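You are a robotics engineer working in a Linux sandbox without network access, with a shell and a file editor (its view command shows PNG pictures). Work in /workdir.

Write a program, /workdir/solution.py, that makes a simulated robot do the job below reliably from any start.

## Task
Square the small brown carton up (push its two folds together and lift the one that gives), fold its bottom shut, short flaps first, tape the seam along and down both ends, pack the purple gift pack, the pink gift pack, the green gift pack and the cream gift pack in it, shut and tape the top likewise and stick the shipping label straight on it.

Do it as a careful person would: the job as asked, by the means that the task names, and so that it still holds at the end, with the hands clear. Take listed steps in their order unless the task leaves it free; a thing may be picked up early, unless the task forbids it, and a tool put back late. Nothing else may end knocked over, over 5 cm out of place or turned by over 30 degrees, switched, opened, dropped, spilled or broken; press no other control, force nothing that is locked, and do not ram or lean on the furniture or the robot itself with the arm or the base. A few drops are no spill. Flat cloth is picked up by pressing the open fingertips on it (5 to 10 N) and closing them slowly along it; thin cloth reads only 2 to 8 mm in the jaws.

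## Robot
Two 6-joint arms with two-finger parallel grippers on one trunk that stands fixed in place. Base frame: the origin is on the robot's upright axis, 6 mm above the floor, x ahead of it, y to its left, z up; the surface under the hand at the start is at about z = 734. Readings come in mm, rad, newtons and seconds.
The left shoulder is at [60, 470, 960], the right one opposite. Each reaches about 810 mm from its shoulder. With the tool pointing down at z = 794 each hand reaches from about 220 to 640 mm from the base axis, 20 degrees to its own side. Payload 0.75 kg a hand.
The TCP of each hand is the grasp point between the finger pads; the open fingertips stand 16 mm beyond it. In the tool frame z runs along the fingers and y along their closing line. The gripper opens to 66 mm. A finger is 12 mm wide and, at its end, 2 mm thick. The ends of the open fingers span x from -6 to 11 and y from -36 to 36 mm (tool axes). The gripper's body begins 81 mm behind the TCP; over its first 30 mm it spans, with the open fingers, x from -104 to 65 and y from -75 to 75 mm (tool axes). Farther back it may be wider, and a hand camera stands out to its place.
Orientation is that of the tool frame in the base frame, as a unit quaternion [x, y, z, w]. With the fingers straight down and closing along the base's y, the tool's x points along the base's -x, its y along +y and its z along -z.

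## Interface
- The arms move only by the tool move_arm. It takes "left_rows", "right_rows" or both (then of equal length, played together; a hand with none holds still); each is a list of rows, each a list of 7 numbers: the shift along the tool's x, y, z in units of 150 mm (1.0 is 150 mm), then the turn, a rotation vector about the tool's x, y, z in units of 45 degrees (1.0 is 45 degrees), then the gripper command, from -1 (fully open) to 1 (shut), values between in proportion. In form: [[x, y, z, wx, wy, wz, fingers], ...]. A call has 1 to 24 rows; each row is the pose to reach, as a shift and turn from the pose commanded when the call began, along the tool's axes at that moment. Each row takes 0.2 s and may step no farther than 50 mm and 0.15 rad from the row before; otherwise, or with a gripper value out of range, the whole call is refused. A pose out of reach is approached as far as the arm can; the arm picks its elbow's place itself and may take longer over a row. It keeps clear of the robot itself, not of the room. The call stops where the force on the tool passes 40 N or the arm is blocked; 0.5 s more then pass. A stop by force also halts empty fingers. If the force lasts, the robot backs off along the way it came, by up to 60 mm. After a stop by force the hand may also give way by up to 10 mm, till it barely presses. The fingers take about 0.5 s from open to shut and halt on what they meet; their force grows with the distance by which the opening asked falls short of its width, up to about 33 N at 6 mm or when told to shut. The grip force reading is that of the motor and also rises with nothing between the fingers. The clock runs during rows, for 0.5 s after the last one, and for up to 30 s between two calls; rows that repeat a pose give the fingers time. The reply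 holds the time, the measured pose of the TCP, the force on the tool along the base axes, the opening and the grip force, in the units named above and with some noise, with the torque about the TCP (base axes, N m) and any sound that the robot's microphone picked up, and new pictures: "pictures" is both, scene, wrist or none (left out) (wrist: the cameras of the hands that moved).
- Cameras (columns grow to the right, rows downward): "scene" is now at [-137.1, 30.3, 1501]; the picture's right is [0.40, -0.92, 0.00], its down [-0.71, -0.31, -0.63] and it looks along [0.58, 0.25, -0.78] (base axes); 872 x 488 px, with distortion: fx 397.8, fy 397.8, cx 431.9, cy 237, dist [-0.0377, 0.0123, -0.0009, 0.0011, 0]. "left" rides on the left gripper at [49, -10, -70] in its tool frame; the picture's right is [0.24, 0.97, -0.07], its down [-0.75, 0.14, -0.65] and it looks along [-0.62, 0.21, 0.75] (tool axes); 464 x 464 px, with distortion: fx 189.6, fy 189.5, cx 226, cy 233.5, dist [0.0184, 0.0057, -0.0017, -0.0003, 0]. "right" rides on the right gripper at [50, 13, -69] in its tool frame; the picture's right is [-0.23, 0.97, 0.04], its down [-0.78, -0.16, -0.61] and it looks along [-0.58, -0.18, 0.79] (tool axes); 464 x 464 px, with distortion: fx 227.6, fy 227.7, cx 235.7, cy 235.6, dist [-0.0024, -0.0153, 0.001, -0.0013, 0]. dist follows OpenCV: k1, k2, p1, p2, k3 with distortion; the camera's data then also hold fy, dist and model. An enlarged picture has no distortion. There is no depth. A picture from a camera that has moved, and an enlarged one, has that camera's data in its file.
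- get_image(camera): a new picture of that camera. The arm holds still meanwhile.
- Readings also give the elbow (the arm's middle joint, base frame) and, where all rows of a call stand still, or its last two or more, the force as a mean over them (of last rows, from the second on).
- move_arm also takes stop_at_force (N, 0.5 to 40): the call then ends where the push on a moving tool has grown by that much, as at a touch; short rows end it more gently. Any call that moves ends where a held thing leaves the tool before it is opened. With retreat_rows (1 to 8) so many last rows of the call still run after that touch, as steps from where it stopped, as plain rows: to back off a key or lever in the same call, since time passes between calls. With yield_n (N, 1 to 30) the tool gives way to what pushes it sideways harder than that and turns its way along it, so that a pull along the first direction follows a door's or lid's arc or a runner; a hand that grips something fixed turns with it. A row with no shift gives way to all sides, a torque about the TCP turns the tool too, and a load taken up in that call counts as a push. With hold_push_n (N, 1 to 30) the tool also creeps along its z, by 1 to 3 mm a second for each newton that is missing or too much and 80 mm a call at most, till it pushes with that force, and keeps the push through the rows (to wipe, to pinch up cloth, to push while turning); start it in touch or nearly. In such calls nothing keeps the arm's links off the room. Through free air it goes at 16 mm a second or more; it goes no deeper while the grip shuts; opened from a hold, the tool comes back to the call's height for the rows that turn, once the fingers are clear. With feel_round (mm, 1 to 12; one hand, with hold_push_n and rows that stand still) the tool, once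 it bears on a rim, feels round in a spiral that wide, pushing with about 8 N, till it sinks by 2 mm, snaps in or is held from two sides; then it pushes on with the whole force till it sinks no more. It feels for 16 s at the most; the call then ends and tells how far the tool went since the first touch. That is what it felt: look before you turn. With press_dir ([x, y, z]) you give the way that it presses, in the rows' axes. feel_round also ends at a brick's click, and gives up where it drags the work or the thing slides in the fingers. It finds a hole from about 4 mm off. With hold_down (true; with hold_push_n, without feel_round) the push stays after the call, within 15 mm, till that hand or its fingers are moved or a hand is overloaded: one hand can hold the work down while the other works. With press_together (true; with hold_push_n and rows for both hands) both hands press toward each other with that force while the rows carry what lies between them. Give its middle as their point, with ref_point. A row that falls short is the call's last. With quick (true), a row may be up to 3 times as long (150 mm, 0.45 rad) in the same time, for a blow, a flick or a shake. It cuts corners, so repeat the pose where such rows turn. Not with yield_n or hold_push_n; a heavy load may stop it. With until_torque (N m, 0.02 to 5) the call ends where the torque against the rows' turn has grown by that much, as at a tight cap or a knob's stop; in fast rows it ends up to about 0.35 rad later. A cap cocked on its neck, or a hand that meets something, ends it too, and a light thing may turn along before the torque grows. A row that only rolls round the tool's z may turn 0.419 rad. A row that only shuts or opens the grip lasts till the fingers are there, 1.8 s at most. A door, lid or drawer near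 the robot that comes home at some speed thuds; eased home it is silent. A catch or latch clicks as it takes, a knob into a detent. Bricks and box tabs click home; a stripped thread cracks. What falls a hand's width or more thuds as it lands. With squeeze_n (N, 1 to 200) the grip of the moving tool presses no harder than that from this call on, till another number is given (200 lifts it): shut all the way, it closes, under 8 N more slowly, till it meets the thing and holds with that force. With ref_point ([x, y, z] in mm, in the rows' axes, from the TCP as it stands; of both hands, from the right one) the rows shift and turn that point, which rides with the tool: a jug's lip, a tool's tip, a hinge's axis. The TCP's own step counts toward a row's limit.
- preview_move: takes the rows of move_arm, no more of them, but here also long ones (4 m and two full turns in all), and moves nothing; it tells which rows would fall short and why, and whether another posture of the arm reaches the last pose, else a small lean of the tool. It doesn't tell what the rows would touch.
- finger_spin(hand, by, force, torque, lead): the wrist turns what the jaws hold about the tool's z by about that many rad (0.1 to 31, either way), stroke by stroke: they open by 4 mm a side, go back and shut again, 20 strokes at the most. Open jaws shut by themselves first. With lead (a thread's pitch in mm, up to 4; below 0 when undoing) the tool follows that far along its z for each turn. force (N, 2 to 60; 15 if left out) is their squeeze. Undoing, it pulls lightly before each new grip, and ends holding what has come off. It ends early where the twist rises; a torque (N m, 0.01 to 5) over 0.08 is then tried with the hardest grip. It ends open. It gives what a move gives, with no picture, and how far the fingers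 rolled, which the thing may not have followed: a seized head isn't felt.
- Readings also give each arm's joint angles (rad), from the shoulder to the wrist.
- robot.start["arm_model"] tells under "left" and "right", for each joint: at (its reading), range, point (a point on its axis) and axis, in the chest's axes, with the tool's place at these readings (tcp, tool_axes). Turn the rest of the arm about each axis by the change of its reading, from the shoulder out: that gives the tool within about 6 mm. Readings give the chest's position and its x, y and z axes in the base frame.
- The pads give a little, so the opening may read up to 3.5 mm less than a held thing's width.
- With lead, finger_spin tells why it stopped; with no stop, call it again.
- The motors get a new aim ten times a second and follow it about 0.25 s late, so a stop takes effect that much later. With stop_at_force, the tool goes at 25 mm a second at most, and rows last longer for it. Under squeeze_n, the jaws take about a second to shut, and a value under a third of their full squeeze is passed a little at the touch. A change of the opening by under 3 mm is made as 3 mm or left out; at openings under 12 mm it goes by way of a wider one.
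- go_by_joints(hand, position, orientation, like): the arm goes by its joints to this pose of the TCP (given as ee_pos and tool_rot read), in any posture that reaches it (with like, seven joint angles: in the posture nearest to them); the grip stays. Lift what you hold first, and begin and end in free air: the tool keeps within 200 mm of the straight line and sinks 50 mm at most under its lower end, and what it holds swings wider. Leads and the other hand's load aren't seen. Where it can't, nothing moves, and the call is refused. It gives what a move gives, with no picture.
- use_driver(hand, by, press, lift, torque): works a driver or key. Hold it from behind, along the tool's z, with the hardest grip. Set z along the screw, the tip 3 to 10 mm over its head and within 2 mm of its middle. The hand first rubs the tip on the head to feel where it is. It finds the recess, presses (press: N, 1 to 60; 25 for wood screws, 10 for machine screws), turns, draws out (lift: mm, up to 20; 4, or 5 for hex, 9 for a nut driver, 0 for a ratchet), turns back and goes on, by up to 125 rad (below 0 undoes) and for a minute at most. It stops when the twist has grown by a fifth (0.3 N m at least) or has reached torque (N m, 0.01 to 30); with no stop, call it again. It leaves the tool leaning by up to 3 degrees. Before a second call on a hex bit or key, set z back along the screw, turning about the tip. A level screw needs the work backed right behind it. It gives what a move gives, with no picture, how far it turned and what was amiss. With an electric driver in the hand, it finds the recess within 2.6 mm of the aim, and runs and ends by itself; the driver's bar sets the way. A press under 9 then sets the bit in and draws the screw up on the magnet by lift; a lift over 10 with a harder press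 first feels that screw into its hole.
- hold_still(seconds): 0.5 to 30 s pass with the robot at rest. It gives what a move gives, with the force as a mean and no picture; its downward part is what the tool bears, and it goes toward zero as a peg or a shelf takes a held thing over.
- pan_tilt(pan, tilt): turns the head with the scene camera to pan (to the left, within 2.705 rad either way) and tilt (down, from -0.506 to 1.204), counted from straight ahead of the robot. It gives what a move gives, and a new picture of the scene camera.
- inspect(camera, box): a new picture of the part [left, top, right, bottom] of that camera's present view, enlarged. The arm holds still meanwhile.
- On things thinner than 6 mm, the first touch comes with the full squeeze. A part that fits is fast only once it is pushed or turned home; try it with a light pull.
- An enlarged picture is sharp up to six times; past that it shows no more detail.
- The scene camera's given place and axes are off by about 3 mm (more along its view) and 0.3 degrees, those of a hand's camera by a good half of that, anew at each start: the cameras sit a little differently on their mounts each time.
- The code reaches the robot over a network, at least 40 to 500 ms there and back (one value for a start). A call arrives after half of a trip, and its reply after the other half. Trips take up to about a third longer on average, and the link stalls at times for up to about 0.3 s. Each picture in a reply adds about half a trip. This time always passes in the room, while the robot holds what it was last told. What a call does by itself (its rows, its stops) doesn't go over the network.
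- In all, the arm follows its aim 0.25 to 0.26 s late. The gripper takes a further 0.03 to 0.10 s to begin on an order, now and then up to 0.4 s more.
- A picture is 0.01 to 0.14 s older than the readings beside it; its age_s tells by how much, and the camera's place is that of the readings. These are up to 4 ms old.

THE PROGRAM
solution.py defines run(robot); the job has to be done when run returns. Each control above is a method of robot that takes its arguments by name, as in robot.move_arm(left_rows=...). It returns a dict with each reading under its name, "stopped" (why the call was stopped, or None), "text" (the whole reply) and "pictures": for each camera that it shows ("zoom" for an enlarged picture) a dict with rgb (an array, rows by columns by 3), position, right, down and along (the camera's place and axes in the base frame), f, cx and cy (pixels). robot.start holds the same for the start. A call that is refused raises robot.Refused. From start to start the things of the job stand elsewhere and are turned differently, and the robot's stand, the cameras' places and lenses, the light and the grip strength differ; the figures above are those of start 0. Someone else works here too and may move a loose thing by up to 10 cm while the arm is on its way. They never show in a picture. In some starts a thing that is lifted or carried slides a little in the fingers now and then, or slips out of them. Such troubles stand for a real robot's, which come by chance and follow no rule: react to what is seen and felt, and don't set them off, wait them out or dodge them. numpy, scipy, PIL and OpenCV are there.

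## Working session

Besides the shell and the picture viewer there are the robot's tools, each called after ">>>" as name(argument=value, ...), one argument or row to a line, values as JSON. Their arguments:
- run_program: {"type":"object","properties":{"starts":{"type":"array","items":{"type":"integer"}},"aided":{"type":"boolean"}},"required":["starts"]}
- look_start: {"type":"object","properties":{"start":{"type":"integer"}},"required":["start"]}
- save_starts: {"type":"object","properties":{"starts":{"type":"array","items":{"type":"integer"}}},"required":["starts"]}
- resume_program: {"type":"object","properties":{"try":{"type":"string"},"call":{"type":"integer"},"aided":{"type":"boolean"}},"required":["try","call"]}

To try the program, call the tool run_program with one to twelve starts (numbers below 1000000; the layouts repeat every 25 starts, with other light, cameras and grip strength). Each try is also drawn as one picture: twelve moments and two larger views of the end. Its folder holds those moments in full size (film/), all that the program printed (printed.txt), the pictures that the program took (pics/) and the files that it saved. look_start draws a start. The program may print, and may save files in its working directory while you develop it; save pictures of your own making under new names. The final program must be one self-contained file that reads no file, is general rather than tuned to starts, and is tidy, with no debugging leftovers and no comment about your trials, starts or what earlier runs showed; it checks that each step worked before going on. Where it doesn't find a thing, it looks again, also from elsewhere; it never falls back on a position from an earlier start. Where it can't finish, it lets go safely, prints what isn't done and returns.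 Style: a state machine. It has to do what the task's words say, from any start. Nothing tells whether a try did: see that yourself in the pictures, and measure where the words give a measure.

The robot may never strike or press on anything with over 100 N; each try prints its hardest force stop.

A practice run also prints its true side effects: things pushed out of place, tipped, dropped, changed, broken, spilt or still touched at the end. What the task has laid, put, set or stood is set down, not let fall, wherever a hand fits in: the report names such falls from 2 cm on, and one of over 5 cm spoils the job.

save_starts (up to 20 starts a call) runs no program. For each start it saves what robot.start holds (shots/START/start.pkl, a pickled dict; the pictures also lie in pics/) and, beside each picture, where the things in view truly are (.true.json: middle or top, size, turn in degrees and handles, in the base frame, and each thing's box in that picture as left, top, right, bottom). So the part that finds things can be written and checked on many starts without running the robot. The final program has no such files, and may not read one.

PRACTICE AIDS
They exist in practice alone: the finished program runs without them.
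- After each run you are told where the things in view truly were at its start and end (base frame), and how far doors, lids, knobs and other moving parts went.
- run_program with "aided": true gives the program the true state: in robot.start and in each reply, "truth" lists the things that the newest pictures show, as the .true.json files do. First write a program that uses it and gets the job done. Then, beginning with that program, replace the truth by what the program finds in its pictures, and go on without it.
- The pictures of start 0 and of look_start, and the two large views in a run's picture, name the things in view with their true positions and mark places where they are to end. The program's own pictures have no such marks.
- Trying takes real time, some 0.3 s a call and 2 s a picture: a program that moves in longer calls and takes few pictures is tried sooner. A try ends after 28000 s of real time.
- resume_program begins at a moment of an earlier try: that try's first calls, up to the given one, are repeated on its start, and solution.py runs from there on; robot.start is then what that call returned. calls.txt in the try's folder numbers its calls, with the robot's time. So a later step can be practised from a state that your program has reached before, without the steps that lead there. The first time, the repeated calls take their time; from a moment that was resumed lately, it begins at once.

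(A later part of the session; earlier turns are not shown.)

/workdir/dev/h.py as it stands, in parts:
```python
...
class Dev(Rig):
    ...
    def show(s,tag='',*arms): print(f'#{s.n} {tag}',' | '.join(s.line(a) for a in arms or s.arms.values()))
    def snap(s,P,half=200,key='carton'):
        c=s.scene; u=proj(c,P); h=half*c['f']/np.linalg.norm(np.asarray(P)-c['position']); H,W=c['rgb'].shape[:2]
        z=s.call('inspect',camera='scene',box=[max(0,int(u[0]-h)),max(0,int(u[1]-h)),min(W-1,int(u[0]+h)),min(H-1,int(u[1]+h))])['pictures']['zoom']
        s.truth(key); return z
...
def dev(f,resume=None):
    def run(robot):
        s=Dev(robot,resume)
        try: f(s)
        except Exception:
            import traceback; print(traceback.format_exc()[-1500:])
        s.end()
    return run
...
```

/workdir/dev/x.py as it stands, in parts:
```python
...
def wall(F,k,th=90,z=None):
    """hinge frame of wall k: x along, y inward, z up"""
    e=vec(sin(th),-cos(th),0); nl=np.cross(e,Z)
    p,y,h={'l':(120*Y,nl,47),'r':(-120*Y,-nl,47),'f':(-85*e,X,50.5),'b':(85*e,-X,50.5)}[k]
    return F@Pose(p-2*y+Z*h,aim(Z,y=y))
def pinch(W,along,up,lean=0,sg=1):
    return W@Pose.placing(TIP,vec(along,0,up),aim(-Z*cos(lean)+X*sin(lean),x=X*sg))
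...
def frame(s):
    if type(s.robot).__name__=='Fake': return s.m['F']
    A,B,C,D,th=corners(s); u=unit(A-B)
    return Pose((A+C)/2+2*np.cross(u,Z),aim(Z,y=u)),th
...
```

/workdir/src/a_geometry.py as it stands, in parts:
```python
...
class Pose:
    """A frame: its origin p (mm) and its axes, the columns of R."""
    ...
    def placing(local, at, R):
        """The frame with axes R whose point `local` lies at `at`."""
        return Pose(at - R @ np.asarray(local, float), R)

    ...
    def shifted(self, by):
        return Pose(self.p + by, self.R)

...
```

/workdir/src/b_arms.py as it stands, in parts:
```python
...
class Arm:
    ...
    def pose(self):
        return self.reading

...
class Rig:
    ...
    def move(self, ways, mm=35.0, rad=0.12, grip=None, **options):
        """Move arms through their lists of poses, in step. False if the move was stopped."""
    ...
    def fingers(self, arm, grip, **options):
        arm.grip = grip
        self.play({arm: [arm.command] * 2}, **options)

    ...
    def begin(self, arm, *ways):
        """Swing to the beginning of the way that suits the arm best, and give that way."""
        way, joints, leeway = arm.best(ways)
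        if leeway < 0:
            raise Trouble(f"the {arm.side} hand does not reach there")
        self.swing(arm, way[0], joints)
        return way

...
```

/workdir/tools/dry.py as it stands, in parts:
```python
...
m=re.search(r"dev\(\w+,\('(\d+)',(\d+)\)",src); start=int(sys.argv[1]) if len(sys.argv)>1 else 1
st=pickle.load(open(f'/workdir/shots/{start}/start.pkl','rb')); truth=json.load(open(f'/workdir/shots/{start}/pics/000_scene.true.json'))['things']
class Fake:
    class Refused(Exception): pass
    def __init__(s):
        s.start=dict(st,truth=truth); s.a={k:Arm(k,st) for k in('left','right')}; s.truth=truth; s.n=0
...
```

View /workdir/v/a.png

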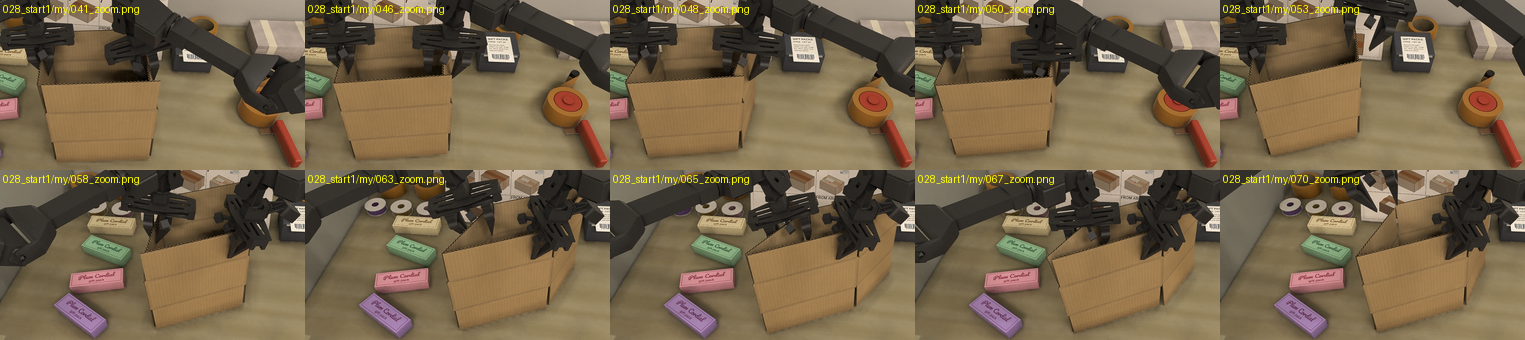

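```bash
cd /workdir; ls
```

```text
dev
pics
runs
shots
solution.py
src
start0
tools
v
```

```bash
cd /workdir; cat src/a_geometry.py src/b_arms.py
```

```text
import math
import re

import cv2
import numpy as np
from scipy import ndimage
from scipy.optimize import least_squares
from scipy.spatial.transform import Rotation

X, Y, Z = np.eye(3)
OPEN, SHUT = -1.0, 1.0


# ---------------------------------------------------------------- geometry

def vec(*values):
    return np.array(values, float)


def unit(v):
    v = np.asarray(v, float)
    return v / np.linalg.norm(v, axis=-1, keepdims=True)


def cos(degrees):
    return math.cos(math.radians(degrees))


def sin(degrees):
    return math.sin(math.radians(degrees))


def heading(v):
    return math.degrees(math.atan2(v[1], v[0]))


def wrapped(angle, period=360.0):
    return (angle + period / 2) % period - period / 2


def turn(axis, degrees):
    return from_rotvec(unit(axis) * math.radians(degrees))


def from_rotvec(v):
    return cv2.Rodrigues(np.asarray(v, float))[0]


def rotvec(matrix):
    return Rotation.from_matrix(matrix).as_rotvec()


def aim(z, x=None, y=None):
    """Axes with the given z, and with x or y as near as can be to the given one."""
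    z = unit(z)
    if x is None:
        x = np.cross(y, z)
    x = unit(x - z * (z @ x))
    return np.column_stack([x, np.cross(z, x), z])


class Pose:
    """A frame: its origin p (mm) and its axes, the columns of R."""

    def __init__(self, p=(0, 0, 0), R=None):
        self.p = np.array(p, float)
        self.R = np.eye(3) if R is None else np.array(R, float)

    @staticmethod
    def placing(local, at, R):
        """The frame with axes R whose point `local` lies at `at`."""
        return Pose(at - R @ np.asarray(local, float), R)

    def __matmul__(self, other):
        if isinstance(other, Pose):
            return Pose(self.p + self.R @ other.p, self.R @ other.R)
        return np.asarray(other, float) @ self.R.T + self.p

    def inverse(self):
        return Pose(-self.R.T @ self.p, self.R.T)

    def shifted(self, by):
        return Pose(self.p + by, self.R)

    def turned(self, axis, degrees, about=None):
        about = self.p if about is None else about
        R = turn(axis, degrees)
        return Pose(about + R @ (self.p - about), R @ self.R)

    def toward(self, other, part):
        return Pose(self.p + part * (other.p - self.p),
                    self.R @ from_rotvec(part * rotvec(self.R.T @ other.R)))

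    def gap(self, other):
        """Distance (mm) and angle (rad) to another frame."""
        return np.linalg.norm(other.p - self.p), np.linalg.norm(rotvec(self.R.T @ other.R))


# ---------------------------------------------------------------- arms

class Trouble(Exception):
    """A step did not work."""


class Arm:
    """One arm: its kinematics, its commanded pose and the lag of its joints."""

    UPPER, FORE, HAND, CROOK = 305.8, 300.0, 199.7, 0.1959
    LOW = vec(-3.05, -1.81, 0.22, -3.05, -1.83, -3.05)
    HIGH = vec(3.05, 1.22, 3.10, 3.05, 2.19, 3.05)
    LAG = vec(0.004, 0.019, 0.009, 0.005, 0.007, 0.007)
    SAG = vec(0.0, 0.006, 0.002, 0.0, 0.0, 0.0)

    def __init__(self, side, reply):
        self.side = side
        sign = -1.0 if side == "left" else 1.0
        self.signs = vec(sign, 1, 1, sign, 1, sign)
        self.shoulder = vec(60, -470 * sign, 960)
        self.lead_up, self.lead_down = self.LAG - self.SAG, -self.LAG - self.SAG
        self.grip = OPEN
        self.read(reply)
        self.command = self.reading

    def read(self, reply):
        quaternion = reply[self.side + "_tool_rot"]
        self.reading = Pose(reply[self.side + "_ee_pos"], Rotation.from_quat(quaternion).as_matrix())
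        self.joints = np.delete(reply[self.side + "_joint angles"], 2)
        self.force = np.array(reply[self.side + "_force"])
        self.width = reply[self.side + "_width"]

    @property
    def pose(self):
        return self.reading

    def forward(self, joints):
        q = joints * self.signs
        waist = from_rotvec(Z * q[0])
        upper = waist @ from_rotvec(Y * (q[1] + self.CROOK))
        fore = waist @ from_rotvec(Y * (q[1] + q[2]))
        R = fore @ from_rotvec(Z * q[3]) @ from_rotvec(Y * q[4]) @ from_rotvec(Z * q[5])
        return Pose(self.shoulder + self.UPPER * upper[:, 2] + self.FORE * fore[:, 2] + self.HAND * R[:, 2], R)

    def postures(self, pose):
        """The joint angles for a pose, with the wrist bent either way."""
        w = pose.p - self.HAND * pose.R[:, 2] - self.shoulder
        a, b = self.UPPER, self.FORE
        bend = math.acos(np.clip((w @ w - a * a - b * b) / (2 * a * b), -1, 1))
        lean = math.atan2(math.hypot(w[0], w[1]), w[2]) - math.atan2(b * math.sin(bend), a + b * math.cos(bend))
        base = [math.atan2(w[1], w[0]), lean - self.CROOK, bend + self.CROOK]
        M = (from_rotvec(Z * base[0]) @ from_rotvec(Y * (lean + bend))).T @ pose.R
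        wrist = vec(math.atan2(M[1, 2], M[0, 2]), math.acos(np.clip(M[2, 2], -1, 1)), math.atan2(M[2, 1], -M[2, 0]))
        flipped = wrapped(vec(wrist[0] + math.pi, -wrist[1], wrist[2] + math.pi), 2 * math.pi)
        return [np.r_[base, q] * self.signs for q in (wrist, flipped)]

    def solve(self, pose, near):
        """The joint angles for a pose, in the posture nearest to `near`."""
        both = [near + wrapped(q - near, 2 * math.pi) for q in self.postures(pose)]
        return min(both, key=lambda q: np.abs(q - near).sum())

    def leeway(self, way, joints):
        """How far (rad) the joints stay from their ends on a way that begins with these angles."""
        track = [joints]
        for a, b in zip(way, way[1:]):
            count = math.ceil((np.array(a.gap(b)) / (30.0, 0.12)).max())
            for k in range(count):
                track.append(self.solve(a.toward(b, (k + 1) / count), track[-1]))
        track = np.array(track)
        jerk = np.abs(np.diff(track, axis=0)).max(initial=0.0)
        return min((track - self.LOW).min(), (self.HIGH - track).min(), 0.9 - jerk)

    def best(self, ways):
        """Of several ways, the one that suits the arm best, the posture to begin in, and its leeway."""
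        options = [(way, q, self.leeway(way, q)) for way in ways for q in self.postures(way[0])]
        return max(options, key=lambda o: min(o[2], 0.25) - 0.01 * np.abs(o[1] - self.joints).sum())

    def commands(self, poses):
        """Poses to command so that the lagging joints pass through the given ones."""
        q = self.solve(self.reading, self.joints)
        lead = self.solve(self.command, q) - q
        out = []
        for pose in poses:
            step = self.solve(pose, q) - q
            q = q + step
            full = np.where(step > 0, self.lead_up, self.lead_down)
            span = np.where((full - lead) * step > 0, 0.004, 0.05)
            lead = lead + (full - lead) * (1 - np.exp(-np.abs(step) / span))
            out.append(self.forward(q + lead))
        return out

    def rows(self, commands):
        back = self.command.inverse()
        steps = [back @ pose for pose in commands]
        return [[*(s.p / 150).tolist(), *(rotvec(s.R) / (math.pi / 4)).tolist(), float(self.grip)] for s in steps]

    def halted(self, why, commands):
        """Work out what is commanded after a stop."""
        row = re.search(r"in row (\d+)", why)
        self.command = self.reading
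        if row and "row's line" in why and len(commands) > 1:
            k = min(int(row.group(1)), len(commands) - 1)
            along = commands[k].p - commands[k - 1].p
            part = (self.reading.p - commands[k].p) @ along / max(along @ along, 1e-6)
            self.command = commands[k].shifted(part * along)


class Rig:
    """The robot's controls, in terms of poses in the base frame."""

    def __init__(self, robot):
        self.robot = robot
        self.left, self.right = Arm("left", robot.start), Arm("right", robot.start)
        self.arms = {"left": self.left, "right": self.right}
        self.scene = robot.start["pictures"].get("scene")

    def call(self, name, **arguments):
        reply = getattr(self.robot, name)(**arguments)
        if "left_ee_pos" in reply:
            self.left.read(reply)
            self.right.read(reply)
        self.scene = reply.get("pictures", {}).get("scene", self.scene)
        return reply

    def move(self, ways, mm=35.0, rad=0.12, grip=None, **options):
        """Move arms through their lists of poses, in step. False if the move was stopped."""
        ways = {arm: [arm.pose] + (way if isinstance(way, list) else [way]) for arm, way in ways.items()}
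        tracks = {arm: [] for arm in ways}
        for leg in range(len(next(iter(ways.values()))) - 1):
            gaps = np.array([way[leg].gap(way[leg + 1]) for way in ways.values()])
            count = max(1, math.ceil((gaps / (mm, rad)).max()))
            for arm, way in ways.items():
                tracks[arm] += [way[leg].toward(way[leg + 1], (k + 1) / count) for k in range(count)]
        if grip is not None:
            for arm in ways:
                arm.grip = grip
        return self.play({arm: arm.commands(track) for arm, track in tracks.items()}, **options)

    def play(self, commands, **options):
        """Send commanded poses as rows, split so that no row and no call is too long."""
        last = {arm: arm.command for arm in commands}
        rows = []
        for poses in zip(*commands.values()):
            poses = dict(zip(commands, poses))
            count = math.ceil((np.array([last[a].gap(poses[a]) for a in poses]) / (49.0, 0.147)).max()) or 1
            rows += [{a: last[a].toward(poses[a], (k + 1) / count) for a in poses} for k in range(count)]
            last = poses
        for first in range(0, len(rows), 24):
            part = rows[first:first + 24]
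            arguments = {arm.side + "_rows": arm.rows([row[arm] for row in part]) for arm in commands}
            reply = self.call("move_arm", **arguments, **options)
            if reply["stopped"] or "out of reach" in reply["text"]:
                for arm in self.arms.values():
                    arm.halted(reply["stopped"] or "", [arm.command] + [row[arm] for row in part if arm in row])
                return False
            for arm in commands:
                arm.command = part[-1][arm]
        return True

    def settle(self, goals, within=1.5, tries=3):
        """Correct what is left between the arms and their goals."""
        for _ in range(tries):
            off = {arm: goal for arm, goal in goals.items() if arm.pose.gap(goal)[0] > within}
            if off:
                self.move(off)

    def fingers(self, arm, grip, **options):
        arm.grip = grip
        self.play({arm: [arm.command] * 2}, **options)

    def swing(self, arm, pose, like=None):
        """Go by the joints, through free air."""
        arguments = {} if like is None else {"like": np.insert(like, 2, 0.0).tolist()}
        reply = self.call("go_by_joints", hand=arm.side, position=pose.p.tolist(),
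                          orientation=Rotation.from_matrix(pose.R).as_quat().tolist(), **arguments)
        arm.command = arm.reading if reply["stopped"] else pose

    def begin(self, arm, *ways):
        """Swing to the beginning of the way that suits the arm best, and give that way."""
        way, joints, leeway = arm.best(ways)
        if leeway < 0:
            raise Trouble(f"the {arm.side} hand does not reach there")
        self.swing(arm, way[0], joints)
        return way

    def touch(self, arm, by, force=10.0):
        """Go slowly until the tool meets something firm. True if it did."""
        return not self.move({arm: arm.pose.shifted(by)}, mm=3.0, stop_at_force=force)
```

```bash
cd /workdir; cat dev/h.py dev/x.py; cat solution.py; cat tools/dry.py tools/o.sh tools/v.sh
```

```text
"""development harness: loads src/*.py into one namespace and adds logging and resuming"""
import sys,os,glob,pickle,json
from PIL import Image
for _f in sorted(glob.glob('/workdir/src/*.py')): exec(compile(open(_f).read(),_f,'exec'))
from lib import proj,ray,hit,load
np.set_printoptions(precision=1,suppress=True,linewidth=200)
I=lambda x:str(np.round(x).astype(int).tolist()).replace(' ','')
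class Dev(Rig):
    def __init__(s,robot,resume=None):
        sys.stdout=open('out.txt','w',buffering=1); os.makedirs('my',exist_ok=True); s.full=open('full.txt','w',buffering=1)
        s.n=0; s.T={}; s.new=[]; s.m={}; s.log={}; s.robot=robot
        if resume:
            s.log=pickle.load(open(glob.glob(f'/workdir/runs/{resume[0]}*/log.pkl')[0],'rb')); s.n=resume[1]
            s.log={k:v for k,v in s.log.items() if k<=s.n}; s.__dict__.update(pickle.loads(s.log[s.n]))
        else: Rig.__init__(s,robot)
        for t in robot.start.get('truth') or []: s.T[t['name']]=t
    def save(s):
        d={k:v for k,v in s.__dict__.items() if k not in('robot','log','full','n')}
        d['scene']={k:(v if k!='rgb' else np.broadcast_to(np.uint8(0),v.shape)[:,:,:0]) for k,v in s.scene.items()}
        s.log[s.n]=pickle.dumps(d)
    def end(s): s.save(); pickle.dump(s.log,open('log.pkl','wb'))
    def line(s,a):
        return f"{a.side[0]} p{I(a.pose.p)} e{I(a.reading.p-a.command.p)} F{I(a.force)} w{a.width} q{I(np.degrees(a.joints))}"
    def call(s,name,**k):
        s.save(); r=Rig.call(s,name,**k); s.n+=1
        for n,c in r.get('pictures',{}).items():
            Image.fromarray(c['rgb']).save(f'my/{s.n:03d}_{n}.png',compress_level=1)
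            json.dump({**{a:(b.tolist() if hasattr(b,'tolist') else b) for a,b in c.items() if a!='rgb'},'arms':{a.side:dict(p=a.reading.p.tolist(),R=a.reading.R.tolist(),q=a.joints.tolist(),w=a.width) for a in s.arms.values()},'truth':{t['name']:t for t in r.get('truth') or []}},open(f'my/{s.n:03d}_{n}.json','w'))
        if r.get('pictures'): s.new=r.get('truth') or []
        for t in s.new: s.T[t['name']]=t
        print(f"#{s.n} t={r.get('time_s')} {name}",*[s.line(a) for a in s.arms.values() if a.side+'_rows' in k or k.get('hand')==a.side],file=s.full)
        if name not in('inspect','get_image'):
            ex=[l[:200] for l in r['text'].split('\n') if not l.startswith(('time_s','left_','right_','chest','head pan','left joints allow','right joints allow','stops so far'))]
            if ex:
                print('   !!',ex,file=s.full)
                if not('stop_at_force' in k and len(ex)==1): print(f'#{s.n}   !!',ex)
        return r
    def show(s,tag='',*arms): print(f'#{s.n} {tag}',' | '.join(s.line(a) for a in arms or s.arms.values()))
    def snap(s,P,half=200,key='carton'):
        c=s.scene; u=proj(c,P); h=half*c['f']/np.linalg.norm(np.asarray(P)-c['position']); H,W=c['rgb'].shape[:2]
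        z=s.call('inspect',camera='scene',box=[max(0,int(u[0]-h)),max(0,int(u[1]-h)),min(W-1,int(u[0]+h)),min(H-1,int(u[1]+h))])['pictures']['zoom']
        s.truth(key); return z
    def pic(s,camera): return s.call('get_image',camera=camera)['pictures'][camera]
    def truth(s,key='carton'):
        o=[]
        for t in s.new:
            if any(k in t['name'] for k in key.split('|')) and 'leaflet' not in t['name']:
                n=t['name'].replace('small brown carton','').strip()
                if 'now' in t: o.append(f"{''.join(w[0] for w in n.split())}={t['now']:.0f}")
                elif n!='inside': o.insert(0,f"[{n} {I(t.get('centre',t.get('top')))} yaw {t.get('yaw')} tilt {t.get('tilt')}]")
        if o: print(f'#{s.n} TRUTH',' '.join(sorted(o)))
def dev(f,resume=None):
    def run(robot):
        s=Dev(robot,resume)
        try: f(s)
        except Exception:
            import traceback; print(traceback.format_exc()[-1500:])
        s.end()
    return run
def corners(s):
    """upright, bottom up: folds A,B,C,D at wall mid height, from the truth"""
    t=s.T['small brown carton']; c=vec(*t['centre']); u=-turn(Z,t['yaw'])@X; n=np.cross(u,Z)
    th=[t['now'] if 'back' not in t['name'] else 180-t['now'] for t in s.new if t['name'].endswith('wall')][0]
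    e=170*(-u*cos(th)+n*sin(th)); A=c+120*u; B=c-120*u
    return A,B,B+e,A+e,th
"""experiment helpers"""
from h import *
TIP=(0,0,16)
def wall(F,k,th=90,z=None):
    """hinge frame of wall k: x along, y inward, z up"""
    e=vec(sin(th),-cos(th),0); nl=np.cross(e,Z)
    p,y,h={'l':(120*Y,nl,47),'r':(-120*Y,-nl,47),'f':(-85*e,X,50.5),'b':(85*e,-X,50.5)}[k]
    return F@Pose(p-2*y+Z*h,aim(Z,y=y))
def pinch(W,along,up,lean=0,sg=1):
    return W@Pose.placing(TIP,vec(along,0,up),aim(-Z*cos(lean)+X*sin(lean),x=X*sg))
def push(W,ph,r=60,along=0,t=None,sg=1):
    t=float(np.interp(ph,[0,90,130],[45,15,0])) if t is None else t
    return W@Pose.placing((5*sg,0,16),X*along+r*(Y*sin(ph)+Z*cos(ph))+2*(-Y*cos(ph)+Z*sin(ph)),aim(-Z*cos(t)+Y*sin(t),x=Y*sg))
def frame(s):
    if type(s.robot).__name__=='Fake': return s.m['F']
    A,B,C,D,th=corners(s); u=unit(A-B)
    return Pose((A+C)/2+2*np.cross(u,Z),aim(Z,y=u)),th
def many(w): return {a:[x[a] for x in w] for a in w[0]}
def opening(s):
    L,R=s.left,s.right
    t=s.T['small brown carton']; c=vec(*t['centre']); c[2]-=1.5; u=-turn(Z,t['yaw'])@X; v=np.cross(u,Z); s.m['z']=c[2]
    c=c-v*35; A=c+120*u; B=c-120*u; C=B-170*u
    def PL(p,t): return Pose.placing((-6,0,16),p,aim(-Z*cos(t)-u*sin(t),x=-u))
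    def PR(p,t): return Pose.placing((0,-34,16),p,aim(-Z*cos(t)+u*sin(t),y=u))
    pl=A+u*30; pr=C-u*20
    s.move({L:[PL(pl+Z*120,20),PL(pl+Z*15,20)],R:[PR(pr+Z*120,17),PR(pr+Z*15,17)]})
    s.touch(L,-Z*30); s.touch(R,-Z*30)
    zl=(L.pose@(-6,0,16))[2]; zr=(R.pose@(0,-34,16))[2]
    pl[2]=zl+1.5; pr[2]=zr+1.5
    s.move({L:[PL(pl,20),PL(pl-u*18,20)],R:[PR(pr,17),PR(pr+u*20,17)]},mm=5)
    for k in range(9):
        s.play({L:[L.command.shifted(-u*3)],R:[R.command.shifted(u*3+Z*(8 if k<2 else 0))]})
        if (L.force-R.force)@u>44: break
    l0,r0=L.command,R.command
    def at(th):
        k=min(1,th/30)
        return {L:l0.shifted(u*14*k), R:r0.shifted(170*(u*(1-cos(th))+Z*(sin(th)-sin(3)))-u*12*k)}
    s.play(many([at(t) for t in (5,8,11,15,20,25,30)])); s.snap(B+Z*60)
    pl=L.pose@(-6,0,16); pl[2]=zl+3
    e=lambda th:-u*cos(th)+Z*sin(th)
    s.move(many([{L:PL(pl,20+(th-30)*.15),R:PR(B+r*e(th)-u*2,t)} for th,r,t in((40,160,17),(50,155,20),(60,150,27),(70,140,35),(80,130,43),(90,125,48),(97,125,48))]),mm=15); s.show(); s.snap(B+Z*60)
    def fork(d,sl,lean):
        z=u*cos(sl)-Z*sin(sl)
        return Pose.placing(TIP,A-z*d,aim(z*cos(lean)+v*sin(lean),y=u*sin(sl)+Z*cos(sl)))
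    s.move({R:[fork(300,29,0),fork(355,22,20)]},mm=12); s.show(); s.snap(B+Z*60)
    s.move({L:[L.pose.shifted(Z*100+u*40),L.pose.shifted(Z*330+u*120)]}); s.fingers(R,SHUT); s.show('',R); s.snap(B+Z*60)
    z=u*cos(22)-Z*sin(22); K=Pose(A-z*205+v*35,aim(-v,y=z)); G=K.inverse()@R.pose
    mid=A-u*205+v*35; K1=Pose(mid+Z*200,aim(-v,y=u)); K2=Pose(mid+Z*200,aim(Z,y=u))
    s.move({R:[K1@G,K2@G]},mm=15); s.show('',R); s.snap(mid+Z*200,250)
    s.move({R:K2.shifted(-Z*65)@G},mm=8); s.snap(mid+Z*140,250); s.fingers(R,OPEN); s.move({R:R.pose.shifted(-u*90+Z*30)},mm=10); s.snap(mid+Z*140,250); s.m['F']=K2.shifted(-Z*63),29
def square(s,M):
    L,R=s.left,s.right
    F0,th=frame(s); F=Pose(M)
    def two(F,t,up): return {L:pinch(wall(F,'l',t),-12,30+up),R:pinch(wall(F,'r',t),-12,30+up,sg=-1)}
    s.move({R:R.pose.shifted(Z*120)})
    for a in (L,R): s.begin(a,[two(F0,th,80)[a],two(F,130,0)[a]])
    s.snap(M); F0,th=frame(s); s.move(two(F0,th,70),grip=-.1); s.move(two(F0,th,0),mm=15); s.move(two(F0,th,0),grip=SHUT); s.fingers(R,SHUT); s.show()
    s.move(many([two(F0,th,12),two(F0.toward(F,.5),60,12),two(F,95,12),two(F,130,12),two(F,110,12),two(F,90,12)]),mm=15)
    s.move(two(F,90,-3),mm=5); s.snap(M)
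    s.move(two(F,90,0),grip=0); s.move(two(F,90,80)); s.m['F']=F,90; s.snap(M)
def shorts(s,deep=160):
    L,R=s.left,s.right
    F,th=frame(s); W={L:wall(F,'l',th),R:wall(F,'r',th)}
    at=lambda a,r=62,up=0:{k:push(W[k],a,r).shifted(Z*up) for k in W}
    for k in W: s.begin(k,[at(-40,up=80)[k],at(0)[k],at(90)[k],at(deep)[k]])
    s.move(many([at(-40),at(-10)]),grip=OPEN)
    s.move(many([at(a) for a in (0,15,30)]),mm=8); s.snap(F.p)
    s.move(many([at(a) for a in (45,60,75,90)]),mm=8); s.show(); s.snap(F.p)
    s.move(many([at(a) for a in np.linspace(100,deep,5)]),mm=8); s.show(); s.snap(F.p)
    s.move(many([at(120),at(90),at(60),at(45,up=80)])); s.snap(F.p)
def folding(W,ph,w,along,sg,t,r=52):
    """outer finger's tip on the flap; w opening; t lean of the tool (+ = with the flap)"""
    Rm=aim(-Z*cos(t)-Y*sin(t),x=X*sg)
    return W@Pose.placing((0,sg*w/2,16),X*along+r*(Y*sin(ph)+Z*cos(ph))+2*Y+2*(-Y*cos(ph)+Z*sin(ph)),Rm)
def glide(s,a,way,**k):
    """way: (pose,width) pairs"""
    for p,w in way: 
        if not s.move({a:p},grip=1-w/33,**k): return False
    return True
def fold(s,a,W,along,sg,deep,r0=30):
    P=lambda ph,w,t,r:(folding(W,ph,max(w,4),along,sg,t,r),w)
    glide(s,a,[P(15,0,15,r0)],mm=6,rad=.05); s.snap(W.p)
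    glide(s,a,[P(20,12,10,r0+3),P(26,24,3,r0+8),P(33,36,-5,r0+14),P(42,44,-12,52)],mm=6,rad=.05); s.snap(W.p)
    s.move({a:[P(ph,44,-12,55)[0] for ph in (55,70,85,90)]},mm=8); s.show('',a); s.snap(W.p)
    if deep>90:
        s.move({a:[P(ph,44,np.interp(ph,[90,140],[-12,3]),55)[0] for ph in np.linspace(100,deep,5)]},mm=8); s.show('',a); s.snap(W.p)
        s.move({a:[P(120,44,0,55)[0],P(90,44,-10,50)[0]]})
    s.move({a:[P(50,44,-15,60)[0],P(10,44,-15,120)[0]]}); s.snap(W.p)
import sys; sys.path.insert(0,'/workdir/dev')
from x import *
def f(s):
    L,R=s.left,s.right
    F=Pose((420,20,872)); s.m['F']=F,90
    fold(s,R,wall(F,'r'),-12,-1,160); F1,th=frame(s)
    g=pinch(wall(F1,'f',th),70,32,-20,sg=-1)
    s.move({R:s.begin(R,[g.shifted(Z*80),g])},mm=20); s.fingers(R,SHUT); s.show('',R)
    fold(s,L,wall(F,'l'),-12,1,160)
run=dev(f,('027',39))
"""kinematic dry run of solution.py (dev scripts): catches python errors and reach problems"""
import sys,os,re,pickle,json,glob,tempfile,importlib.util
sys.path.insert(0,'/workdir/dev'); import h; from h import *
src=open('/workdir/solution.py').read()
m=re.search(r"dev\(\w+,\('(\d+)',(\d+)\)",src); start=int(sys.argv[1]) if len(sys.argv)>1 else 1
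st=pickle.load(open(f'/workdir/shots/{start}/start.pkl','rb')); truth=json.load(open(f'/workdir/shots/{start}/pics/000_scene.true.json'))['things']
class Fake:
    class Refused(Exception): pass
    def __init__(s):
        s.start=dict(st,truth=truth); s.a={k:Arm(k,st) for k in('left','right')}; s.truth=truth; s.n=0
        if m:
            d=pickle.loads(pickle.load(open(glob.glob(f'/workdir/runs/{m[1]}*/log.pkl')[0],'rb'))[int(m[2])]); s.a=d['arms']; s.truth=d['new']; s.start['truth']=[]; s.n=int(m[2])
    def rep(s,pic=None):
        s.n+=1; r=dict(stopped=None,text='time_s',pictures={},truth=s.truth,time_s=0)
        for k,a in s.a.items():
            r.update({k+'_ee_pos':a.command.p,k+'_tool_rot':Rotation.from_matrix(a.command.R).as_quat(),k+'_joint angles':np.insert(a.joints,2,0),k+'_force':[0,0,0],k+'_width':a.width,k+'_wrist_torque':[0,0,0]})
        if pic: r['pictures'][pic]=st['pictures']['scene']
        return r
    def move_arm(s,**k):
        for n,a in s.a.items():
            c=a.command; bad=None
            for row in k.get(n+'_rows',[]):
                a.command=c@Pose(np.array(row[:3])*150,from_rotvec(np.array(row[3:6])*math.pi/4)); q=a.solve(a.command,a.joints)
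                if min((q-a.LOW).min(),(a.HIGH-q).min())<0 or np.abs(q-a.joints).max()>.9: bad=q
                a.joints=q; a.width=max(3,33-33*row[6])
            if bad is not None: print(f'DRY #{s.n+1} {n} limit {I(np.degrees(bad))}',file=sys.__stdout__)
        return s.rep()
    def go_by_joints(s,hand,position,orientation,like=None):
        a=s.a[hand]; a.command=Pose(position,Rotation.from_quat(orientation).as_matrix()); a.joints=a.solve(a.command,a.joints if like is None else np.delete(like,2)); return s.rep()
    def hold_still(s,**k): return s.rep()
    def pan_tilt(s,**k): return s.rep('scene')
    def get_image(s,camera): return s.rep(camera)
    def inspect(s,**k): return s.rep('zoom')
os.chdir(tempfile.mkdtemp()); g={}; exec(compile(src,'solution.py','exec'),g); g['run'](Fake())
sys.stdout=sys.__stdout__; o=open('out.txt').read()
print(o[o.index('Traceback'):] if 'Traceback' in o else 'dry ok')
if os.environ.get('V'): print('\n'.join(l for l in o.split('\n') if 'TRUTH' not in l))
import shutil; shutil.rmtree(os.getcwd())
#!/bin/bash
cd /workdir; R=${R:-$(ls -d runs/*_start* | tail -1)}
if [ "$1" = q ]; then cat $R/out.txt; else sed 's/ q\[[^]]*\]//g' $R/out.txt; fi | sed 's/ [a-z][bt]f=-\?[0-3]\b//g' | sed "s/ [bl]w=[0-9]*//g"
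#!/bin/bash
# v.sh cols scale [glob...]  montage of the newest run's own pictures
cd /workdir; R=${R:-$(ls -d runs/*_start* | tail -1)}; c=$1; sc=$2; shift; shift
if [ $# = 0 ]; then f=$(ls $R/my/*.png); else f=""; for a in "$@"; do f="$f $(ls $R/my/$a*.png)"; done; fi
rm -f v/a.png; python3 tools/mont.py v/a.png $c $sc $f
```

```bash
cd /workdir; for r in 027 022 023; do echo == $r; R=$(ls -d runs/${r}_*) tools/o.sh | tail -14 | cut -c1-220; done
```

```text
== 027
#21  r p[337,-185,976] e[-2,-1,-2] F[-5,-1,0] w7.8
#22 TRUTH [ [355,95,912] yaw -96.0 tilt 90] rw=2
#24 TRUTH [ [364,99,872] yaw -97.0 tilt 89] rw=2
#27 TRUTH [ [385,95,872] yaw -109.0 tilt 90] rw=20
#31 TRUTH [ [385,95,872] yaw -109.0 tilt 90] rw=20
#35  l p[430,109,957] e[-1,-5,-24] F[8,-10,1] w2.2 | r p[346,-90,959] e[-2,4,-14] F[5,9,3] w2.2
#39 TRUTH [ [327,11,880] yaw -88.0 tilt 93] rw=90
#42 TRUTH [ [319,17,872] yaw -85.0 tilt 90] rw=83
#47 TRUTH [ [318,-17,872] yaw -36.0 tilt 90] rw=54
#48  l p[392,86,926] e[-1,5,-6] F[-5,6,0] w65.9 | r p[420,-54,935] e[2,-1,4] F[-7,-9,7] w65.9
#49 TRUTH [ [318,-21,872] yaw -15.0 tilt 90] rw=34
#50  l p[406,118,904] e[8,-1,16] F[6,1,18] w65.9 | r p[420,-79,919] e[0,12,30] F[1,7,31] w65.9
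#51 TRUTH [ [315,-31,872] yaw -13.0 tilt 90] bbf=-36 btf=-10 rw=30
#53 TRUTH [ [327,6,872] yaw -22.0 tilt 90] bbf=-15 rw=51
== 022
[ 382. -129.  874.] [373. 115. 873.]
#93 45 l p[368,125,956] e[2,3,-10] F[1,3,1] w2.2 | r p[387,-95,970] e[2,-9,-5] F[-6,-10,0] w65.9
#94 TRUTH [ [293,-6,874] yaw -88.0 tilt 91] rbf=49 rw=90
#96 TRUTH [ [291,-8,874] yaw -88.0 tilt 91] rbf=23 rw=92
#97 90 l p[369,126,956] e[3,4,-11] F[2,0,1] w2.2 | r p[386,-63,934] e[1,-3,-1] F[-6,-10,3] w65.9
#98 TRUTH [ [296,-4,873] yaw -87.0 tilt 90] rbf=96 rw=90
#100 TRUTH [ [294,-9,873] yaw -87.0 tilt 90] rbf=50 rw=91
#101 120 l p[368,124,956] e[1,3,-11] F[2,-1,0] w2.2 | r p[387,-67,909] e[0,0,-5] F[3,5,5] w65.9
#102 TRUTH [ [296,-7,873] yaw -87.0 tilt 90] rbf=125 rw=90
#104 TRUTH [ [294,-9,873] yaw -87.0 tilt 90] rbf=66 rw=91
#105 150 l p[366,122,955] e[-1,0,-11] F[2,-3,-1] w2.2 | r p[382,-86,875] e[-6,2,-20] F[7,10,1] w65.9
#106 TRUTH [ [295,-10,873] yaw -86.0 tilt 90] rbf=159 rw=89
#108 TRUTH [ [295,-10,873] yaw -86.0 tilt 90] rbf=91 rw=89
#110 TRUTH [ [295,-10,873] yaw -86.0 tilt 90] rbf=91 rw=89
== 023
#143   !! ['left hand out of reach, approached as far as the arm can: row 1 (row 1: joint 6 at its end (1 is at the shoulder); short by 11.0 mm and 0.105 rad)']
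#143 25 l p[335,83,1066] e[0,0,0] F[-1,1,-2] w65.5
#144 TRUTH [ [343,-86,872] yaw -67.0 tilt 90] rw=74
#145   !! ['left hand out of reach, approached as far as the arm can: row 1 (row 1: joint 6 at its end (1 is at the shoulder); short by 12.0 mm and 0.105 rad)']
#145 45 l p[335,83,1066] e[0,0,0] F[0,0,-1] w65.5
#146 TRUTH [ [343,-86,872] yaw -67.0 tilt 90] rw=74
#147   !! ['left hand out of reach, approached as far as the arm can: row 1 (row 1: joint 6 at its end (1 is at the shoulder); short by 11.0 mm and 0.07 rad)']
#147 70 l p[335,83,1066] e[0,0,0] F[-2,2,-3] w65.5
#148 TRUTH [ [343,-86,872] yaw -67.0 tilt 90] rw=74
#149   !! ['left hand out of reach, approached as far as the arm can: row 1 (row 1: joint 6 at its end (1 is at the shoulder); short by 10.0 mm and 0.052 rad)']
#149 88 l p[336,84,1067] e[0,0,0] F[-2,0,0] w65.5
#150 TRUTH [ [343,-86,872] yaw -67.0 tilt 90] rw=74
#151   !! ['left hand out of reach, approached as far as the arm can: row 1 (row 1: joint 6 at its end (1 is at the shoulder); short by 13.0 mm and 0.122 rad)']
#152 TRUTH [ [343,-86,872] yaw -67.0 tilt 90] rw=74
```

```bash
cd /workdir
cat >> dev/x.py <<'E'
def poke(W,ph,r,along,t,sg=1):
    """shut fingertips on the flap's outer face"""
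    return W@Pose.placing((5*sg,0,16),X*along+r*(Y*sin(ph)+Z*cos(ph))+2*Y+2*(-Y*cos(ph)+Z*sin(ph)),aim(-Z*cos(t)+Y*sin(t),x=Y*sg))
def short(s,a,deep):
    L,R=s.left,s.right; o=L if a is R else R; k=1 if a is R else -1
    F,th=frame(s); W=wall(F,a.side[0],th)
    gs=[pinch(wall(F,'f',th),-k*60,45,k*25,sg) for sg in(1,-1)]
    s.move({o:s.begin(o,*[[g.shifted(Z*80),g] for g in gs])},mm=20,grip=-.1); s.fingers(o,SHUT); s.show('',o)
    w=[poke(W,-25,75,-k*64,35).shifted(Z*60),poke(W,-20,75,-k*64,35)]+[poke(W,p,70,-k*64,35-p/6) for p in(0,20,40,55)]
    s.begin(a,w); s.snap(F.p); s.move({a:w[:2]},grip=SHUT); s.move({a:w[2:4]},mm=8); s.snap(F.p); s.move({a:w[4:]},mm=8); s.show(); s.snap(F.p)
    W=wall(F,a.side[0],90)
    s.move({a:[poke(W,70,68,-k*30,20),poke(W,85,65,0,15)]+[poke(W,p,62,0,np.interp(p,[90,130],[15,0])) for p in np.linspace(100,deep,4)]},mm=8); s.show(); s.snap(F.p)
    s.move({a:[poke(W,100,60,0,10),poke(W,60,60,0,20),poke(W,10,150,0,20)]}); s.fingers(o,-.1); s.move({o:o.pose.shifted(Z*90)}); s.snap(F.p)
E
cat > solution.py <<'E'
import sys; sys.path.insert(0,'/workdir/dev')
from x import *
def f(s):
    L,R=s.left,s.right
    F=Pose((420,20,872)); s.m['F']=F,90
    s.snap(F.p)
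    short(s,R,130); short(s,L,130)
run=dev(f,('027',42))
E
python3 tools/dry.py
```

```text
dry ok
```

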